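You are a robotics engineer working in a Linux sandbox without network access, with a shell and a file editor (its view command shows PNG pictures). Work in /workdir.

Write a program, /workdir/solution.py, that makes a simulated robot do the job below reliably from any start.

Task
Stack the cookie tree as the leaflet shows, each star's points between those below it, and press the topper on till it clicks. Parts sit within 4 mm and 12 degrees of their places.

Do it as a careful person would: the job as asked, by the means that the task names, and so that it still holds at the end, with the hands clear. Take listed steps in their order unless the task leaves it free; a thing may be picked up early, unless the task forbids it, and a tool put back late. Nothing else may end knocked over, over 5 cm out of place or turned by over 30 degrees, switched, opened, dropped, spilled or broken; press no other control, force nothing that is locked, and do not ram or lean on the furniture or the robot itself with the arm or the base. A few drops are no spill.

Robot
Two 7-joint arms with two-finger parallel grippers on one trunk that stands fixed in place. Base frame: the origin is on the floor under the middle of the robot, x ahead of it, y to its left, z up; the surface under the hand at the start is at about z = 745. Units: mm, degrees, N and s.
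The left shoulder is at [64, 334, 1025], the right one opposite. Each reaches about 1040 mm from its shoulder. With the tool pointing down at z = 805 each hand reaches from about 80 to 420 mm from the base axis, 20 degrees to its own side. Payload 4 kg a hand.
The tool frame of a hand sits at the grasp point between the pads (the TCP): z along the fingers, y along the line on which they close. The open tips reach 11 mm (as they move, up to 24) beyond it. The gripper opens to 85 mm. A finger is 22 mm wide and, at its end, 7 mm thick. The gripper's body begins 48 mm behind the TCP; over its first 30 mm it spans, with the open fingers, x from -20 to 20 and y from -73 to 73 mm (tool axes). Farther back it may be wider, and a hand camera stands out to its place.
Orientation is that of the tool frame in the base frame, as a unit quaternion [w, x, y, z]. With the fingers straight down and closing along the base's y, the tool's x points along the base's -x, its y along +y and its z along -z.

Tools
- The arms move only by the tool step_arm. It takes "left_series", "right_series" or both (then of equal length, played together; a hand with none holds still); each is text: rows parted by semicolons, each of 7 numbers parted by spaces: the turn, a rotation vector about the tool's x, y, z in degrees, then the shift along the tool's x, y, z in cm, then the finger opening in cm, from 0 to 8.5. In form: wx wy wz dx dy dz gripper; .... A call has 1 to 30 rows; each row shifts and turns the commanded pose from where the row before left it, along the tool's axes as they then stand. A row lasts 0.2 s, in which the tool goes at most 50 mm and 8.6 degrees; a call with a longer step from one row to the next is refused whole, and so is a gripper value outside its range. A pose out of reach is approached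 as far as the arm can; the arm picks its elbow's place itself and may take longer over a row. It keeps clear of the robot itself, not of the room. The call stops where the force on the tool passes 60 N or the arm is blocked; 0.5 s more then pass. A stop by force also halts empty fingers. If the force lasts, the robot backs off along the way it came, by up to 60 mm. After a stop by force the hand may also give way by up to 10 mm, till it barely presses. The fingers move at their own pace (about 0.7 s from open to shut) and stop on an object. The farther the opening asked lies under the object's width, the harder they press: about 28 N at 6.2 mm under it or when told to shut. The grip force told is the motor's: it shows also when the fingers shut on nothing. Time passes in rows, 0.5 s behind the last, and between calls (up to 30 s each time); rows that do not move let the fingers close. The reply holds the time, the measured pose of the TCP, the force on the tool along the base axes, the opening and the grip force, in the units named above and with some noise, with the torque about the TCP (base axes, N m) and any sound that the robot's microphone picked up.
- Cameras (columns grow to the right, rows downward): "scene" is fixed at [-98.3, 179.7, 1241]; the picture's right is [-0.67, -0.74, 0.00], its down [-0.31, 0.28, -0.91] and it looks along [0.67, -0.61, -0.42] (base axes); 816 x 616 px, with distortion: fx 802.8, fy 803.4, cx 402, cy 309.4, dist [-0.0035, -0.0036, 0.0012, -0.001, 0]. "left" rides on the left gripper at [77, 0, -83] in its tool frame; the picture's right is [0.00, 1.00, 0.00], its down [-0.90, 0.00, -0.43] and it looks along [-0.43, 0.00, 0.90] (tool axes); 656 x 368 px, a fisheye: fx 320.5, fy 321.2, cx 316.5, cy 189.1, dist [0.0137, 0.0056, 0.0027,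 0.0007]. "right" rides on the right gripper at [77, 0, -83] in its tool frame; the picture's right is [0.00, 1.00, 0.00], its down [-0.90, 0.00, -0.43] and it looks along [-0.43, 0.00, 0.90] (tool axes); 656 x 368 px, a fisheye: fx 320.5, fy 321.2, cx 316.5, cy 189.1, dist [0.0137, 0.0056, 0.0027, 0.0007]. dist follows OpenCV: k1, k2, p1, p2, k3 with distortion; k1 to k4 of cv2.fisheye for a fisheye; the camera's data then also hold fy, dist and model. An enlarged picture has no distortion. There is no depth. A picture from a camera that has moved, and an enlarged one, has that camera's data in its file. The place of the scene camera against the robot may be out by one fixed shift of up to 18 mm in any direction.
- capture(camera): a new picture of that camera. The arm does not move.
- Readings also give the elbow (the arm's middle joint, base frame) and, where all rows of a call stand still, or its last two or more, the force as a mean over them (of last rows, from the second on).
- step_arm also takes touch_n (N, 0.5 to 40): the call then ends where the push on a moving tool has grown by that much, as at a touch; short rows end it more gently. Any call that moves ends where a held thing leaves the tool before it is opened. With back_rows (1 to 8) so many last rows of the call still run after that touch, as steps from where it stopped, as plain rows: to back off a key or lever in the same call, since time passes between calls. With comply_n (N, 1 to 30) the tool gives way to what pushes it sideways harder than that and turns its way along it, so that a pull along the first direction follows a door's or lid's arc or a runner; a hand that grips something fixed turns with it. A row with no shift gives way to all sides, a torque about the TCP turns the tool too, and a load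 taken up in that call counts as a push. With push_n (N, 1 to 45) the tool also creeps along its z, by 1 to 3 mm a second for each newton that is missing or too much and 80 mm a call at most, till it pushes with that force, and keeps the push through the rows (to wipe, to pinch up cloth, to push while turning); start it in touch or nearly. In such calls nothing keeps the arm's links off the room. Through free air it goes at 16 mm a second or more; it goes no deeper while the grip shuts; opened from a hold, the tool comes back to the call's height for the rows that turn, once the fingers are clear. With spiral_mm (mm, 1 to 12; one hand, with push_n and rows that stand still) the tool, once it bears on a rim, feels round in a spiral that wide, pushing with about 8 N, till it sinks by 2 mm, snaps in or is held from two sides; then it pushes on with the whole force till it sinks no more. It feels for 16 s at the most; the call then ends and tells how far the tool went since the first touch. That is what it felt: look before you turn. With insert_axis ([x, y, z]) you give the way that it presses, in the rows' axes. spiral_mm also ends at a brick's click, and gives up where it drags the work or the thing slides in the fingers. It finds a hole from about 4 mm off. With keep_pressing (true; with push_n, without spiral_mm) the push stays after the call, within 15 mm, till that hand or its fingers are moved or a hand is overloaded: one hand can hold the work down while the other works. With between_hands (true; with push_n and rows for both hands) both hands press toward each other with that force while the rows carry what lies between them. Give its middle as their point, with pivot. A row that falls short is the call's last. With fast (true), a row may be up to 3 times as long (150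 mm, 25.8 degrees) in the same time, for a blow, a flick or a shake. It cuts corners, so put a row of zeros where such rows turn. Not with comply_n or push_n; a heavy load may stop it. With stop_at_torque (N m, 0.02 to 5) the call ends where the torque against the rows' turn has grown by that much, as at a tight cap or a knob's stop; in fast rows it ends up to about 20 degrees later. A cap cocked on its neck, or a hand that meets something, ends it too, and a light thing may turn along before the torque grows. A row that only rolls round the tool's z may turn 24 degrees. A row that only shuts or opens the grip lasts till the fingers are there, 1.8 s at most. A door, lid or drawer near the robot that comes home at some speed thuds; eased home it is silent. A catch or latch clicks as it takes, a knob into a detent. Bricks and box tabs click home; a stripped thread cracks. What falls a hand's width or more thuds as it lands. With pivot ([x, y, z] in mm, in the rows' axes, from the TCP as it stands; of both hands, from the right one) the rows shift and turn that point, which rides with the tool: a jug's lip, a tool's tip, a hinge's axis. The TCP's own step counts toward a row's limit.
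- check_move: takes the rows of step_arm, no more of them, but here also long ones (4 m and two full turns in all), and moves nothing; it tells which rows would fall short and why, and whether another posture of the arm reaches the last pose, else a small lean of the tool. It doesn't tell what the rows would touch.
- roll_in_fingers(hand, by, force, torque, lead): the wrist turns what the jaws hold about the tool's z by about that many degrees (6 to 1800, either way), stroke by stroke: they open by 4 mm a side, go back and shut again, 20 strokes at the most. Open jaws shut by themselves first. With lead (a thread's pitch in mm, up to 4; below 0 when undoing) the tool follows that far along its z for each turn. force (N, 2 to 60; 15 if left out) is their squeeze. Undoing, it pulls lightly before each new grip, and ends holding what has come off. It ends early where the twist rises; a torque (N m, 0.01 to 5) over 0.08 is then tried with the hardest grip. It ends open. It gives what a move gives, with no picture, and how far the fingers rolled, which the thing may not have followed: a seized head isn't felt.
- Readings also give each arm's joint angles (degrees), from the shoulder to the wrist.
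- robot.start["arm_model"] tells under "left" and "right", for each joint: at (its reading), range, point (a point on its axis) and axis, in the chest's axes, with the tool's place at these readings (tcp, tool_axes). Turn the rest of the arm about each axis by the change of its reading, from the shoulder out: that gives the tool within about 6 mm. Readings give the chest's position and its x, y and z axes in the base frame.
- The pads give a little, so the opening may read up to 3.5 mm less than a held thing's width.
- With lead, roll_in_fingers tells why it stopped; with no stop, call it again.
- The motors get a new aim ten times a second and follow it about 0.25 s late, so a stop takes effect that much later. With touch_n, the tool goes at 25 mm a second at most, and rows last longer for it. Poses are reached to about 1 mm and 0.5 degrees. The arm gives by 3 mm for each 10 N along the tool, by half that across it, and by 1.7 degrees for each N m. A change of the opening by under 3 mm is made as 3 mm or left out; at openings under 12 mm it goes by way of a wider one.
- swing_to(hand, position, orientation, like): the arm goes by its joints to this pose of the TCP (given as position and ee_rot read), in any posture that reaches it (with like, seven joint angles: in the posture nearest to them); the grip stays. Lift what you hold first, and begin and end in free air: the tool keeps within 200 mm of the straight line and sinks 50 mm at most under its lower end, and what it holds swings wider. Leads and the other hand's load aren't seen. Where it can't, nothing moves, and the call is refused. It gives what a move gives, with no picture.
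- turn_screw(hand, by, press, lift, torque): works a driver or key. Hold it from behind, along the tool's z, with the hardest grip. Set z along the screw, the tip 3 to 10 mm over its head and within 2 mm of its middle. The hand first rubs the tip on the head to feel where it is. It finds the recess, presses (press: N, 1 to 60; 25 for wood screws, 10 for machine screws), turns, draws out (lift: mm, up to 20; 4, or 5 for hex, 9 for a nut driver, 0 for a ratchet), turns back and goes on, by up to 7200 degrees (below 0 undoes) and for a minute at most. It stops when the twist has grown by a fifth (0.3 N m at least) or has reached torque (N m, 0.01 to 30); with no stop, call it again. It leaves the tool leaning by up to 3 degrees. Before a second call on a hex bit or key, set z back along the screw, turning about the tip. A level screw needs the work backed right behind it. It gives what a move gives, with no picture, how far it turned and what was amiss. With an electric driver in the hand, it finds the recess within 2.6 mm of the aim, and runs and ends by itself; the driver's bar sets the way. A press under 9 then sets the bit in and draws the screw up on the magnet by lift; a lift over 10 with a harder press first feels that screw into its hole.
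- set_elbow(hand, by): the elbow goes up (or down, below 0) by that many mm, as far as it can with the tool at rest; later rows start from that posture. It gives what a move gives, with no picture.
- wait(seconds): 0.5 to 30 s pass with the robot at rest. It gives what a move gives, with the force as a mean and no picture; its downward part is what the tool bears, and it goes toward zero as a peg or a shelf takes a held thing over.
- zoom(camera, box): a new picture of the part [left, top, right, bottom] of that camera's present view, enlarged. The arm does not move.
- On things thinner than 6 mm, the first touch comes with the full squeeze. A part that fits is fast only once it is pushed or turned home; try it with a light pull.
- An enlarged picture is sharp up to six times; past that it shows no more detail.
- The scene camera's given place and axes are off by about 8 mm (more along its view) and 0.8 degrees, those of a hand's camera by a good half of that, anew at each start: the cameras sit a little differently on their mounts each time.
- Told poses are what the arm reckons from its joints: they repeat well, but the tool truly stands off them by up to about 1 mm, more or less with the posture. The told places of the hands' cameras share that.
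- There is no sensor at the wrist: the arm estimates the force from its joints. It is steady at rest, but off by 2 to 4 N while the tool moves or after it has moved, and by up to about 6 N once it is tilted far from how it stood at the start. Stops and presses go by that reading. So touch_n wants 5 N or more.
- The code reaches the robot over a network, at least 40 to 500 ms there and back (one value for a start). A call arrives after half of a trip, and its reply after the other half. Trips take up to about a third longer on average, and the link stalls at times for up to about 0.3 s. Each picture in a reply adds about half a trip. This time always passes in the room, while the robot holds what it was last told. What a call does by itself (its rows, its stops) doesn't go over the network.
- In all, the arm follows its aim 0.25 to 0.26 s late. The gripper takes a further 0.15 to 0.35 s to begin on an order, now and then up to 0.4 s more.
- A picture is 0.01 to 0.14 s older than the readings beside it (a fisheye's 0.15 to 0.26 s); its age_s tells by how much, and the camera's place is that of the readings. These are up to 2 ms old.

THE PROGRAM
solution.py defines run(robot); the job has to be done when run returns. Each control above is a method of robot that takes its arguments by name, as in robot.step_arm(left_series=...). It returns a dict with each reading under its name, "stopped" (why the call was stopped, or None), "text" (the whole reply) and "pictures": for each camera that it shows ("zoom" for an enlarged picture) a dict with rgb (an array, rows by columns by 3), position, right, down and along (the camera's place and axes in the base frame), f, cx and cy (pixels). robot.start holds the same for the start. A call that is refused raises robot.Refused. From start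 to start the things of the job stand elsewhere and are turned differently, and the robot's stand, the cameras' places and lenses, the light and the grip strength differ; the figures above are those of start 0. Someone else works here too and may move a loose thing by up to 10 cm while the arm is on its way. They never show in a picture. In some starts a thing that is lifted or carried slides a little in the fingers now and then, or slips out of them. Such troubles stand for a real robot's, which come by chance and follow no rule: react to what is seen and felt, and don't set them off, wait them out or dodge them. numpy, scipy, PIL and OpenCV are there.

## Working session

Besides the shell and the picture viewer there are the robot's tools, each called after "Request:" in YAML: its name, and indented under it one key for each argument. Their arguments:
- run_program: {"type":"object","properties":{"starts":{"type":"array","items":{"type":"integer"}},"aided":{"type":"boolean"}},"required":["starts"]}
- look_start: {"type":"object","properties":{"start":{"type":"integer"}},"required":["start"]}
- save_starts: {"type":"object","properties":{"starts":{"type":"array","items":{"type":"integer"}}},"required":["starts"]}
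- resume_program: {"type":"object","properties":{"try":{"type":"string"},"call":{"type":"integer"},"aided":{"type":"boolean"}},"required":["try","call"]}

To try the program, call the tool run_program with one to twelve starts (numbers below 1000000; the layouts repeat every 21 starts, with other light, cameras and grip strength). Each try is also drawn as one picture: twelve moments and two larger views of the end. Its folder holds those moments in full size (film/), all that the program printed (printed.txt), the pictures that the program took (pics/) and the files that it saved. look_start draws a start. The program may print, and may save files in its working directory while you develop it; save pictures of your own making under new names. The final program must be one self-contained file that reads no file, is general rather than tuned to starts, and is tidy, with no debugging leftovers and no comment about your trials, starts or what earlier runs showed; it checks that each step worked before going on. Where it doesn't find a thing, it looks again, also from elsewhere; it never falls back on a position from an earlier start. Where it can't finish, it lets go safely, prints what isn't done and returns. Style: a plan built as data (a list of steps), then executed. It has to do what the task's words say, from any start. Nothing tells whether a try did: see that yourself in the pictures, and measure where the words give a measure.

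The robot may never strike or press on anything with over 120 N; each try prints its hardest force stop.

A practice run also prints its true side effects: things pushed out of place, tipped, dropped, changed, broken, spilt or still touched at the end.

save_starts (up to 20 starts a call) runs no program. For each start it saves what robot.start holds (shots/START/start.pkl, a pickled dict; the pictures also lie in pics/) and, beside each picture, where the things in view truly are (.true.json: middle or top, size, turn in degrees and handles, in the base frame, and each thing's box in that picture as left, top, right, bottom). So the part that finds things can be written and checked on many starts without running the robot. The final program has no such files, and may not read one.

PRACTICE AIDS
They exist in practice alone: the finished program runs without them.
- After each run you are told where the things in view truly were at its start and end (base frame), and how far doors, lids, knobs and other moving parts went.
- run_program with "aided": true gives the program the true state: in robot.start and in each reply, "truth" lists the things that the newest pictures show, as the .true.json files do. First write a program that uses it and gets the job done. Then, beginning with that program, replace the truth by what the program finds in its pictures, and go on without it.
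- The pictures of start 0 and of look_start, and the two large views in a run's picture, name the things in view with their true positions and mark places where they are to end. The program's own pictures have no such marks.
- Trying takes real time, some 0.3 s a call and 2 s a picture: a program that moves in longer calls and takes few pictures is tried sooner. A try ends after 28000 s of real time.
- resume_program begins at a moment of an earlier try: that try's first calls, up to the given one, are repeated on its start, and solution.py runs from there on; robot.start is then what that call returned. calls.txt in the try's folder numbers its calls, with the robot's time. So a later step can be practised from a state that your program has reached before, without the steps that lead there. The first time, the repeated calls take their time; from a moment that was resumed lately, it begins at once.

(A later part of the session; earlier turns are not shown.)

```bash
cd /workdir && cat src/c_vision.py src/d_detect.py
```

```text
# ---------------------------------------------------------------- pictures and model fitting

NEAR, FAR = (2, 1.2, .7, .5), (3, 2, 1.2, .7, .5)

Edges = namedtuple('Edges', 'view points pixels normals weights scale')
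Fit = namedtuple('Fit', 'frame support stretch', defaults=[(0, 0)])


def sample(image, pixels):
    pixels = np.nan_to_num(pixels).clip(-1e4, 1e4).astype(np.float32)
    return cv2.remap(image, pixels[..., 0], pixels[..., 1], cv2.INTER_LINEAR, borderMode=cv2.BORDER_REPLICATE)


class Lens:
    """Projects points into a picture taken from the pose `camera`."""

    def __init__(self, picture, camera):
        self.camera = camera
        self.focal = np.array([picture['f'], picture.get('fy', picture['f'])])
        self.middle = np.array([picture['cx'], picture['cy']])
        self.size = np.array(picture['rgb'].shape[1::-1])
        self.bend = [*picture['dist'][::-1], 1] if picture.get('model') == 'fisheye' else None

    @property
    def eye(self):
        return self.camera[:3, 3]

    def project(self, points):
        local = (points - self.eye) @ self.camera[:3, :3]
        if self.bend is None:
            return local[..., :2] / np.maximum(local[..., 2:], 1) * self.focal + self.middle
        aside = length(local[..., :2], axis=-1, keepdims=True) + 1e-9
        angle = np.arctan2(aside, local[..., 2:])
        return local[..., :2] / aside * angle * np.polyval(self.bend, angle ** 2) * self.focal + self.middle

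    def ray(self, pixel):
        flat = (pixel - self.middle) / self.focal
        if self.bend is not None:
            angle = bent = length(flat) + 1e-9
            for _ in range(5):
                angle = bent / np.polyval(self.bend, angle ** 2)
            flat = flat / bent * np.tan(angle)
        return self.camera[:3, :3] @ np.append(flat, 1)

    def at_height(self, pixel, height):
        ray = self.ray(pixel)
        return self.eye + ray * (height - self.eye[2]) / ray[2]

    def pixels_per_mm(self, point):
        return length(np.diff(self.project(np.array([point, point + self.camera[:3, 0]])), axis=0))

    def frames(self, pixels, margin=3):
        return np.all((pixels > margin) & (pixels < self.size - 1 - margin), axis=-1)


class View(Lens):
    """A picture of the hand camera. The fingers, and any further blinds (frame, half size), block its sight."""

    def __init__(self, picture, told, correction, hand, opening):
        super().__init__(picture, told @ correction)
        self.told, self.hand = told, hand
        self.blinds = [(hand @ pose(middle), half + .2) for middle, half in finger_blocks(opening)]
        self.colour = picture['rgb'].astype(np.float32)
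        self.fields = {}

    @cached_property
    def green(self):
        red, green, blue = cv2.split(cv2.GaussianBlur(self.colour, (0, 0), .5))
        return (300 * (green - red) / (red + green + blue + 30))[..., None]

    @cached_property
    def gold(self):
        _, green, blue = cv2.split(cv2.GaussianBlur(self.colour, (0, 0), 1))
        yellow = np.log((green + 8) / (blue + 8))
        return yellow - np.median(yellow)

    def shows(self, points):
        seen = self.frames(self.project(points))
        for frame, half in self.blinds:
            eye = placed(inverse(frame), self.eye)
            way = placed(inverse(frame), points) - eye + 1e-9
            low, high = (-half - eye) / way, (half - eye) / way
            enters, leaves = np.minimum(low, high).max(-1), np.maximum(low, high).min(-1)
            seen &= ~((enters < leaves) & (enters < 1) & (leaves > 0))
        return seen

    def gradient(self, channel):
        """Per pixel and colour the gradient as a complex number, and the level of its noise."""
        if channel not in self.fields:
            smooth = cv2.GaussianBlur(getattr(self, channel), (0, 0), .8)
            across, down = (np.atleast_3d(cv2.Sobel(smooth, -1, *order, scale=1 / 8)) for order in ((1, 0), (0, 1)))
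            slope = across + 1j * down
            self.fields[channel] = slope, max(.6, float(np.percentile(length(slope, axis=2), 35)))
        return self.fields[channel]

    def directions(self, channel, blur):
        """Edge directions (as doubled angles), near 1 in size on an edge whatever its contrast."""
        key = channel, round(blur, 1)
        if key not in self.fields:
            slope, noise = self.gradient(channel)
            field = (slope ** 2).sum(2) / ((abs(slope) ** 2).sum(2) + (3 * noise) ** 2)
            self.fields[key] = cv2.GaussianBlur(np.dstack([field.real, field.imag]), (0, 0), blur)
        return self.fields[key]

    def outline(self, points, tangents):
        """Pixels and unit normals of an outline, as complex numbers for the normals."""
        pixels = self.project(points)
        along = unit(self.project(points + .2 * tangents) - pixels)
        return pixels, along[..., 0] * 1j - along[..., 1]


def visible_outline(shape, frame, view):
    own, tangents = shape.outline(placed(inverse(frame), view.eye))
    points = placed(frame, own)
    seen = view.shows(points)
    return own[seen], *view.outline(points[seen], tangents[seen] @ frame[:3, :3].T)


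def find_edges(shape, frame, view, reach):
    """For each point of the shape's outline the best edge within `reach` across it."""
    own, pixels, normals = visible_outline(shape, frame, view)
    scale = view.pixels_per_mm(frame[:3, 3])
    normals = np.column_stack([normals.real, normals.imag])
    if not len(own):
        return Edges(view, own, pixels, normals, np.zeros(0), scale)
    reach = max(reach * scale, 2)
    across = np.arange(-np.ceil(reach) - 3, np.ceil(reach) + 3.1, .5)
    line = pixels[:, None] + across[:, None] * normals[:, None]
    along = normals[:, None, ::-1] * [1, -1] * np.clip(.25 * scale, .4, 2)
    image = getattr(view, shape.channel)
    profile = np.mean([np.atleast_3d(sample(image, line + k * along)) for k in range(-2, 3)], 0)
    slope = 2 * gaussian_filter1d(profile, 1.8, axis=1, order=1, mode='nearest')
    slope = length(slope, axis=2) if shape.channel == 'colour' else np.maximum(slope[..., 0], 0)
    before, here, after = slope[:, :-2], slope[:, 1:-1], slope[:, 2:]
    noise = view.gradient(shape.channel)[1]
    strength = here ** 2 / (here ** 2 + (3 * noise) ** 2)
    across = across[1:-1]
    merit = strength * here ** .5 * np.exp(-(across / reach) ** 2) * (here >= before) * (here > after) * (abs(across) <= reach)
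    best = np.arange(len(own)), merit.argmax(1)
    bend = np.minimum(before + after - 2 * here, -1e-6)[best]
    offset = across[best[1]] + np.clip(.25 * (before - after)[best] / bend, -.5, .5)
    return Edges(view, own, pixels + offset[:, None] * normals, normals, strength[best] * (merit[best] > 0), scale)


def misses(edges, frame):
    """How far, in mm, the outline's points lie off the edges found for them."""
    return ((edges.view.project(placed(frame, edges.points)) - edges.pixels) * edges.normals).sum(1) / edges.scale


def solve(errors, found, step, spread, reach):
    """Robust least squares: the step, expected within `spread` of zero, that makes the errors least."""
    weights = np.concatenate([e.weights / (.4 ** 2 + (2 / e.scale) ** 2) for e in found])
    slack = np.concatenate([np.full(len(e.weights), max(reach / 2, 1 / e.scale)) for e in found])
    error = errors(step)
    slopes = np.column_stack([(errors(step + .01 * unit_step) - error) * 100 for unit_step in np.eye(len(step))])
    prior, change = np.diag(1 / np.square(spread)), np.zeros(len(step))
    for _ in range(6):
        weighted = slopes.T * weights / (1 + ((error + slopes @ change) / slack) ** 2) ** 2
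        change = -np.linalg.solve(weighted @ slopes + prior, weighted @ error + prior @ step)
    return step + change


def support(edges, frame):
    """The share of the visible outline that lies on an edge."""
    hits = edges.weights * np.exp(-(misses(edges, frame) / max(.35, 1 / edges.scale)) ** 2)
    return hits.sum() / max(len(hits), 30)


def refine(shape, guess, views, spread, axes=np.eye(3), reaches=NEAR, stretch=(0, 0)):
    """Fits the shape to the edges of the views; `spread` says how far it may shift and turn along the axes.

    The shape is larger by stretch[0] per cent, and along the second axis by stretch[1] more, as a cookie
    gives in the grip. With two further numbers in `spread` that is fitted too.
    """
    def moved(step):
        frame, (size, width) = nudged(guess, step[:6], axes), np.add(stretch, step[6:] if len(step) > 6 else 0)
        return frame, pose(frame[:3, 3], axes * (1 + (size + width * Y) / 100) @ axes.T @ frame[:3, :3]), (size, width)

    def errors(step):
        drawn = moved(step)[1]
        return np.concatenate([misses(edges, drawn) for edges in found])

    step = np.zeros(len(spread))
    for reach in reaches:
        layers = [shape, *shape.marks] if reach < 2 else [shape]
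        found = [find_edges(layer, moved(step)[1], view, reach) for layer in layers for view in views]
        step = solve(errors, found, step, spread, reach)
    frame, drawn, stretch = moved(step)
    return Fit(frame, np.mean([support(edges, drawn) for edges in found[:len(views)]]), stretch)


def slide(shape, guess, view, reach, level=True):
    """Slides the guess over the picture, at its height or its distance, to where its outline fits best."""
    _, pixels, normals = visible_outline(shape, guess, view)
    if len(pixels) < 20:
        return Fit(guess, 0)
    scale = view.pixels_per_mm(guess[:3, 3])
    blur = max(.7, round(.5 * scale, 0))
    steps = np.arange(0, reach * scale + blur, 1.4 * blur)
    shifts = grid(*[np.concatenate([-steps[:0:-1], steps])] * 2)
    pixels, normals = pixels[::2], normals[::2] ** 2
    spots = pixels + shifts[:, None]
    seen = sample(view.directions(shape.channel, blur), spots) * view.frames(spots)[..., None]
    scores = (seen[..., 0] @ normals.real + seen[..., 1] @ normals.imag) / len(pixels)
    pixel = view.project(guess[:3, 3]) + shifts[scores.argmax()]
    position = (view.at_height(pixel, guess[2, 3]) if level else
                view.eye + unit(view.ray(pixel)) * length(guess[:3, 3] - view.eye))
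    return Fit(pose(position, guess[:3, :3]), scores.max())


def best(fits):
    return max(fits, key=lambda fit: fit.support, default=Fit(None, 0))


def crossing(views, fits):
    """Where the lines of sight to the fits meet; where they hardly part, the fits' own depth decides."""
    matrix, sums = np.zeros((3, 3)), np.zeros(3)
    for view, fit in zip(views, fits):
        ray = unit(fit.frame[:3, 3] - view.eye)
        across = np.eye(3) - .998 * np.outer(ray, ray)
        matrix, sums = matrix + across, sums + across @ fit.frame[:3, 3]
    return np.linalg.solve(matrix, sums)


def candidates(shape, guesses, views, reach, tilt=6):
    """Looks for the shape within `reach` of each guess; fits the first and the likeliest to all the views."""
    first, *others = [[slide(shape, guess, view, reach) for view in views] for guess in guesses]
    others.sort(key=lambda fits: -sum(fit.support for fit in fits))
    return [refine(shape, pose(crossing(views, fits), fits[0].frame[:3, :3]), views, [3, 3, 3, tilt, tilt, 6], reaches=FAR)
            for fits in (first, *others[:3])]


def locate(shape, guesses, views, reach, tilt=6):
    return best(candidates(shape, guesses, views, reach, tilt))


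def settled(shape, fit, views):
    """The fit made level, if it is nearly so."""
    if lean(fit.frame) > 6:
        return fit
    return refine(shape, upright(fit.frame[:3, 3], yaw_of(fit.frame)), views, [2, 2, 2, .01, .01, 3])


def calibrate(shape, guess, views):
    """The correction of the camera's told pose that makes all views agree on a level star at its height."""
    fits = [locate(shape, [guess], [view], 22, tilt=2) for view in views]
    good = [(fit, view) for fit, view in zip(fits, views) if fit.support > .6]
    found = [find_edges(layer, fit.frame, view, .5) for fit, view in good for layer in (shape, *shape.marks)]
    if len(good) < len(views) - 1:
        return None

    def errors(step):
        for edges in found:
            edges.view.camera = edges.view.told @ nudged(np.eye(4), step[:6])
        return np.concatenate([misses(edges, nudged(guess, step[6:])) for edges in found])

    step = np.zeros(12)
    for reach in (60, 20, 6, 3, 3):
        step = solve(errors, found, step, [3, 3, 3, .3, .3, .3, 9, 9, .02, .03, .03, 5], reach)
    return nudged(np.eye(4), step[:6]) if np.median(abs(errors(step))) < 1 else None


# ---------------------------------------------------------------- finding things in wide pictures

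WORK_AREA = np.array([[290., -1080.], [1000., 120.]])


def in_work_area(points):
    return np.all((points[..., :2] > WORK_AREA[0]) & (points[..., :2] < WORK_AREA[1]), axis=-1)


def scan(shape, axes, spots, views):
    """Tries the shape in each of the axes at each spot, and gives the pose that most edges agree with."""
    fits = []
    for attitude in axes:
        points, tangents = spots[:, None] + shape.points @ attitude.T, shape.tangents @ attitude.T
        votes, seen = 0, 0
        for view in views:
            pixels, normals = view.outline(points, tangents)
            field, inside = sample(view.directions('colour', 2), pixels), view.frames(pixels)
            votes += ((field[..., 0] * (normals ** 2).real + field[..., 1] * (normals ** 2).imag) * inside).sum(1)
            seen += inside.sum(1)
        scores = votes / (seen + len(tangents))
        fits.append(Fit(pose(spots[scores.argmax()], attitude), scores.max()))
    return best(fits)


def nearest_views(views, point, count=3):
    def worth(view):
        return view.shows(point + circle(70, 0, 12)).mean() * unit(view.eye - point)[2]
    return [view for view in sorted(views, key=worth)[-count:] if worth(view) > .15] or views


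def find_stand(views):
    """The pose of the dowel's tip."""
    spots = grid(np.arange(340, 850, 6), np.arange(-950, 50, 6), [TIP_HEIGHT])
    rough = scan(STAND, [np.eye(3)], spots, views).frame
    views = nearest_views(views, rough[:3, 3] - UP * 100)
    rough = refine(STAND, rough, views, [9, 9, .1, .01, .01, .01], reaches=(6, 4, 3)).frame
    return refine(dowel_shape(DOWEL_LENGTH), rough, views, [3, 3, 1, .01, .01, .01], reaches=(3, 2, 1))


def find_leaflet(views):
    """The pose of the middle of the leaflet's lower edge."""
    axes = [turn(UP * yaw) @ turn(Y * LEAFLET_LEAN) for yaw in range(-9, 10, 3)]
    rough = scan(LEAFLET, axes, grid(np.arange(680, 920, 6), np.arange(-760, -140, 8), [TABLE + 2]), views).frame
    views = nearest_views(views, rough[:3, 3])
    return refine(LEAFLET, rough, views, [9, 9, 1, .1, 2, 3], reaches=(10, 6, 4, 2))


def find_boards(views):
    """The poses of the two boards: the largest patches that are browner than the table."""
    cell, top = 4, TABLE + 2 * BOARD_HALF[2]
    xs, ys = (np.arange(low, high, cell) for low, high in WORK_AREA.T)
    points = grid(xs, ys, [top]).reshape(len(xs), len(ys), 3)
    weights = np.array([view.shows(points) * unit(view.eye - points)[..., 2] ** 10 + 1e-9 for view in views])
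    colours = np.array([sample(view.colour, view.project(points)) for view in views])
    brown = (np.log((colours[..., 1] + 5) / (colours[..., 2] + 5)) * weights).sum(0) / weights.sum(0)
    wood = np.clip((brown - np.percentile(brown, 40) - .1) / .15, 0, 1).astype(np.float32)
    offsets = grid(*[np.arange(-55, 56) * cell] * 2, [0])
    boards = []
    for _ in range(2):
        fits = []
        for yaw in range(0, 90, 3):
            out = abs(offsets @ turn(UP * yaw)).max(1).reshape(111, 111) - BOARD_HALF[:2].mean()
            scores = cv2.filter2D(wood, -1, (out < 0) - 1. * ((out > 0) & (out < 20)), borderType=cv2.BORDER_CONSTANT)
            spot = points[np.unravel_index(scores.argmax(), scores.shape)]
            fits.append(Fit(upright(spot - UP * BOARD_HALF[2], yaw), scores.max()))
        rough = best(fits).frame
        near = nearest_views(views, rough[:3, 3], 4)
        boards.append(best(refine(BOARD, rough @ upright((0, 0, 0), yaw), near, [9, 9, .3, .01, .01, 4],
                                  reaches=(7, 5, 3, 2)) for yaw in (0, 90)))
        wood[abs(placed(inverse(rough), points)).max(2) < BOARD_HALF[0] + 5] = 0
    return boards


def blobs(view, mask, height, smallest):
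    """Area in square mm and place, at the given height, of each patch of the mask."""
    count, _, stats, middles = cv2.connectedComponentsWithStats(mask.astype(np.uint8))
    for index in range(1, count):
        if stats[index, cv2.CC_STAT_AREA] < 30 or unit(view.ray(middles[index]))[2] > -.5:
            continue
        point, right, down = (view.at_height(middles[index] + step, height) for step in ([0, 0], [1, 0], [0, 1]))
        area = stats[index, cv2.CC_STAT_AREA] * length(np.cross(right - point, down - point))
        if area > smallest and in_work_area(point):
            yield area, point


def star_spots(view):
    return blobs(view, view.green[..., 0] > 0, TABLE + 27, 300)


def topper_spots(view):
    return blobs(view, view.gold > .95, TABLE + 35, 120)


def mint_spots(view):
    """Score and place of all that is round and of a mint's size."""
    field = view.directions('colour', .7)
    offsets = grid(*[np.arange(-32, 33)] * 2)[:, ::-1] @ [1, 1j]
    for radius in 6 * 1.15 ** np.arange(12):
        ring = np.exp(-((abs(offsets) - radius) / (.13 * radius)) ** 2)
        kernel = (ring / ring.sum() * np.exp(2j * np.angle(offsets))).reshape(65, 65)
        scores = cv2.filter2D(field[..., 0], -1, kernel.real) + cv2.filter2D(field[..., 1], -1, kernel.imag)
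        peaks = (scores == cv2.dilate(scores, np.ones((9, 9)))) & (scores > .25)
        for pixel in np.argwhere(peaks)[:, ::-1]:
            point = view.at_height(pixel, TABLE + 8)
            if unit(view.ray(pixel))[2] < -.5 and in_work_area(point) and view.shows(point[None])[0] \
                    and abs(np.log(view.pixels_per_mm(point) * Mint.RADIUS / radius)) < .14:
                yield scores[pixel[1], pixel[0]], point


def distinct(spots, gap):
    """The places of the spots, the highest score first, without those near a better one."""
    kept = []
    for _, point in sorted(spots, key=lambda spot: -spot[0]):
        if all(length(point - other) > gap for other in kept):
            kept.append(point)
    return kept
```

```bash
cd /workdir && cat src/e_arm.py src/f_scene.py
```

```text
# ---------------------------------------------------------------- the arm and its camera

SHOULDER = np.array([60., -335., 1025.])
UPPER_ARM, FOREARM, WRIST_TO_TCP = 420., 314., 309.5

Posture = namedtuple('Posture', 'span bearing bend roll')


class Trouble(Exception):
    """Something did not go as it should; the step may be tried again."""


def posture(hand):
    """How the right arm, with its elbow up, stands to bring the hand to this pose."""
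    wrist = placed(hand, UP * -WRIST_TO_TCP) - SHOULDER
    span, along = length(wrist), unit(wrist)
    cosine = min(1, (UPPER_ARM ** 2 + span ** 2 - FOREARM ** 2) / (2 * UPPER_ARM * span))
    elbow = UPPER_ARM * (cosine * along + np.sqrt(1 - cosine ** 2) * unit(UP - along * along[2]))
    forearm = unit(wrist - elbow) @ hand[:3, :3]
    return Posture(span, bearing(wrist), np.degrees(np.arccos(forearm[2])), bearing(forearm))


def strain(hand):
    """0 for an easy pose of the right arm; from 1 on a joint is too near its limit."""
    span, _, bend, roll = posture(hand)
    return max(0, (span - 660) / 60, (330 - span) / 65, (bend - 95) / 17, (28 - bend) / 18, (abs(roll) - 140) / 28)


def swing_between(start, goal):
    """The turn about the vertical from one pose to the other that keeps the wrist off its end stop."""
    before, after = posture(start), posture(goal)
    expected = after.roll - before.roll + after.bearing - before.bearing
    return expected + wrap(yaw_of(goal) - yaw_of(start) - expected)


def way(start, goal, swing=0, stride=40, twist=8):
    """Poses along the straight line to the goal, turning about the vertical by `swing` and for the rest."""
    rest = turn_vector((turn(UP * swing) @ start[:3, :3]).T @ goal[:3, :3])
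    count = int(max(apart(start, goal) / stride, (abs(swing) + length(rest)) / twist)) + 1
    return [pose(start[:3, 3] + share * (goal - start)[:3, 3], turn(UP * swing * share) @ start[:3, :3] @ turn(rest * share))
            for share in np.arange(1, count + 1) / count]


class Arm:
    """One arm, moved through poses. `hand` is where it is, `aim` where it was last sent."""

    def __init__(self, robot, side):
        self.robot, self.side = robot, side
        self.sounds = ''
        self.read(robot.start)
        self.aim, self.grip = self.hand, WIDE_OPEN

    def read(self, reply):
        axes = Rotation.from_quat(np.roll(reply[f'{self.side}_ee_rot'], -1)).as_matrix()
        self.hand = pose(reply[f'{self.side}_position'], axes)
        self.opening = reply[f'{self.side}_opening']
        self.sounds += str(reply.get('heard') or '')

    def series(self, poses):
        steps = [inverse(before) @ after for before, after in zip([self.aim, *poses], poses)]
        rows = [(*turn_vector(step[:3, :3]), *step[:3, 3] / 10, self.grip / 10) for step in steps]
        return {f'{self.side}_series': '; '.join(' '.join(f'{value:.4f}' for value in row) for row in rows)}

    def follow(self, poses, **options):
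        """Runs through the poses, and tells why if it did not get to their end."""
        for first in range(0, len(poses), 30):
            batch = poses[first:first + 30]
            reply = self.robot.step_arm(**self.series(batch), **options)
            self.read(reply)
            if reply['stopped'] or apart(self.hand, batch[-1]) > 7:
                self.aim = self.hand
                return reply['stopped'] or 'the arm fell short'
            self.aim = blend(batch[-1], self.hand, .25)
        return None

    def move(self, *poses, **options):
        stopped = self.follow([*poses, poses[-1]], **options)
        if stopped:
            raise Trouble(stopped)

    def glide(self, goal, stride=25):
        self.move(*way(self.aim, goal, stride=stride, twist=5))

    def feel(self, goal, force=8, stride=10):
        """Goes to the goal slowly, and tells whether a touch ended the move early."""
        return bool(self.follow(way(self.aim, goal, stride=stride, twist=2) + [goal], touch_n=force))

    def home_in(self, goal):
        """A short move whose remaining error the next move makes up for in full."""
        self.glide(goal, stride=4)
        self.aim = self.hand

        self.grip = min(opening, WIDE_OPEN)
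        self.follow([self.aim])

    def press(self, force):
        self.follow([self.aim] * 6, push_n=force)
        self.aim = self.hand

    def reaches(self, poses):
        thinned = poses[::-1][::len(poses) // 12 + 1][::-1]
        return 'fall short' not in self.robot.check_move(**self.series(thinned))['text']


class Camera:
    """The camera on an arm's hand; `correction` takes its told pose to its true one."""

    def __init__(self, arm):
        self.arm, self.picture = arm, arm.robot.start['pictures'][arm.side]
        self.told_mount, self.count = inverse(arm.hand) @ self.told(self.picture), 0
        self.correction = np.eye(4)

    @staticmethod
    def told(picture):
        axes = np.column_stack([picture[name] for name in ('right', 'down', 'along')])
        return pose(picture['position'], Rotation.from_matrix(axes).as_matrix())

    @property
    def mount(self):
        return self.told_mount @ self.correction

    def view(self, picture):
        told = self.told(picture)
        self.count += 1
        self.told_mount = blend(self.told_mount, inverse(self.arm.hand) @ told, 1 / self.count)
        return View(picture, told, self.correction, told @ inverse(self.told_mount), self.arm.opening)

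    def capture(self):
        return self.view(self.arm.robot.capture(camera=self.arm.side)['pictures'][self.arm.side])

    def zoom(self, points, margin):
        """An enlarged picture of the points and of `margin` mm around them."""
        lens, middle = Lens(self.picture, self.arm.hand @ self.mount), np.mean(points, 0)
        pixels = lens.project(points)
        half = max(55, np.ptp(pixels, axis=0).max() / 2 + margin * lens.pixels_per_mm(middle))
        half = np.minimum(half, lens.size / 2)
        centre = np.clip((pixels.min(0) + pixels.max(0)) / 2, half, lens.size - half)
        box = [int(value) for value in (*(centre - half), *(centre + half))]
        return self.view(self.arm.robot.zoom(camera=self.arm.side, box=box)['pictures']['zoom'])

    def facing(self, point, axes, distance):
        """The hand's pose, in these axes, that has the point in the middle of the picture."""
        return pose(point - axes @ placed(self.mount, UP * distance), axes)


# ---------------------------------------------------------------- what stands where, and room for the hand

SAFE_HEIGHT = TIP_HEIGHT + 20
MARGINS = {12: 0, 7: 1, 4: 2.5, 2: 5}


class Relief:
    """The height of what stands on each square mm of the table, everything widened by a margin."""
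    CORNER, SIZE = np.array([0, -1400]), np.array([1200, 1900])

    def __init__(self, solids, margin):
        self.heights = np.full(self.SIZE[::-1], TABLE, np.float32)
        for solid in sorted(solids, key=lambda solid: solid[:, 2].max()):
            hull, top = cv2.convexHull(self.cells(solid)), float(solid[:, 2].max())
            cv2.fillConvexPoly(self.heights, hull, top)
            cv2.polylines(self.heights, [hull], True, top, 2 * margin)

    def cells(self, points):
        return (points[:, :2] - self.CORNER).round().clip(0, self.SIZE - 1).astype(np.int32)

    def under(self, points):
        columns, rows = self.cells(points).T
        return self.heights[rows, columns]

    def room(self, points):
        """How far the points could sink before one of them touches something."""
        return (points[:, 2] - self.under(points)).min()

    def hides(self, point, eye):
        return self.room(point + unit(eye - point) * np.arange(0, length(eye - point), 2)[:, None]) < 0


class Scene:
    """The fixtures, the parts stacked so far and the loose parts, as they were last seen."""

    def __init__(self):
        self.tip = self.leaflet = None
        self.boards, self.risers, self.loose, self.tree = [], [], [], []

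    @property
    def stacked_height(self):
        return sum(part.kind.height for part in self.tree)

    def seat(self, kind, yaw):
        """Where a part of this kind comes to lie as the next one on the dowel."""
        return upright(self.tip + UP * (self.stacked_height + kind.foot - DOWEL_LENGTH), yaw)

    def seat_yaws(self, kind):
        """Stars go between the points below. For the others this puts the fingers where there is room."""
        stars = [yaw_of(part.frame) for part in self.tree if part.kind.radius > MINT.radius]
        if not stars:
            first = yaw_of(self.leaflet) + 90
        elif kind is TOPPER:
            first = stars[0]
        else:
            first = stars[-1] + (0 if kind is MINT else 30)
        return first + np.arange(0, 360, 60)

    def missing(self):
        """The kinds of which a part is neither on the tree nor known to lie about."""
        return list(Counter(STACK) - Counter(part.kind for part in self.tree + self.loose))

    def add(self, part):
        """Notes a loose part, and the riser that it must lie on if it is a star clear of its board."""
        if all(apart(part.frame, other.frame) > 11 for other in self.loose + self.tree):
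            if part.kind in STARS and lean(part.frame) < 1 and abs(self.relief(1).room(part.frame[None, :3, 3]) - RISER_HEIGHT) < 3.5:
                self.risers.append(np.append(part.frame[:2, 3], TABLE + 2 * BOARD_HALF[2] + RISER_HEIGHT))
            self.loose.append(part)

    def move_tree(self, tip):
        for part in self.tree:
            part.frame = shifted(part.frame, tip - self.tip)
        self.tip = tip

    def tall_solids(self, without=None):
        solids = [solid for part in self.tree + self.loose if part is not without for solid in part.solids]
        if self.tip is not None:
            solids += [circle(4, 0, 12) + self.tip, *[placed(self.leaflet, strip) for strip in LEAFLET_STRIPS]]
        return solids

    def relief(self, margin, without=None):
        solids = [placed(board, BOARD.solids[0]) for board in self.boards]
        solids += [circle(RISER_RADIUS, 0, 16) + top for top in self.risers]
        if self.tip is not None:
            solids.append(circle(STAND_RADIUS, -DOWEL_LENGTH) + self.tip)
        return Relief(solids + self.tall_solids(without), margin)


class Planner:
    """Rates poses of the hand by the room around it and by the strain on the arm."""

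    def __init__(self, scene, without=None):
        self.scene, self.reliefs = scene, {margin: scene.relief(margin, without) for margin in MARGINS}

    def cost(self, hand, grip):
        """Infinite unless the hand can come down to this pose from above and work its fingers there."""
        if hand[2, 2] > -.3:
            return np.inf
        effort = max(strain(hand), strain(raised(hand, SAFE_HEIGHT + 50)))
        if effort >= 1:
            return np.inf
        points = placed(hand, hand_points(grip.width, min(grip.width + FINGER_GAP, WIDE_OPEN)))
        crowding = next((cost for margin, cost in MARGINS.items() if self.reliefs[margin].room(points) > .7), np.inf)
        return crowding + 3 * effort + abs(wrap(posture(hand).roll + 120)) / 100

    def placings(self, kind, grip, held):
        """Cost and seat of each way to put the part, held so, on the tree; the best first."""
        seats = [self.scene.seat(kind, yaw) for yaw in self.scene.seat_yaws(kind)]
        rated = [(self.cost(seat @ inverse(held), grip), seat) for seat in seats]
        return sorted([option for option in rated if option[0] < np.inf], key=lambda option: option[0])


def grasps(scene, kind):
    """The ways (part, its frame as the grip needs it, grip) to take a part of this kind; the best first."""
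    planner, options = Planner(scene), []
    costs = [min([cost for cost, _ in planner.placings(kind, grip, inverse(grip.hand))], default=50)
             for grip in kind.grips]
    for part in [part for part in scene.loose if part.kind is kind]:
        planner = Planner(scene, without=part)
        for frame in [part.frame @ symmetry for symmetry in kind.turns]:
            options += [(planner.cost(frame @ grip.hand, grip) + grip.cost + cost, part, frame, grip)
                        for grip, cost in zip(kind.grips, costs)]
    return [option[1:] for option in sorted(options, key=lambda option: option[0]) if option[0] < np.inf]
```

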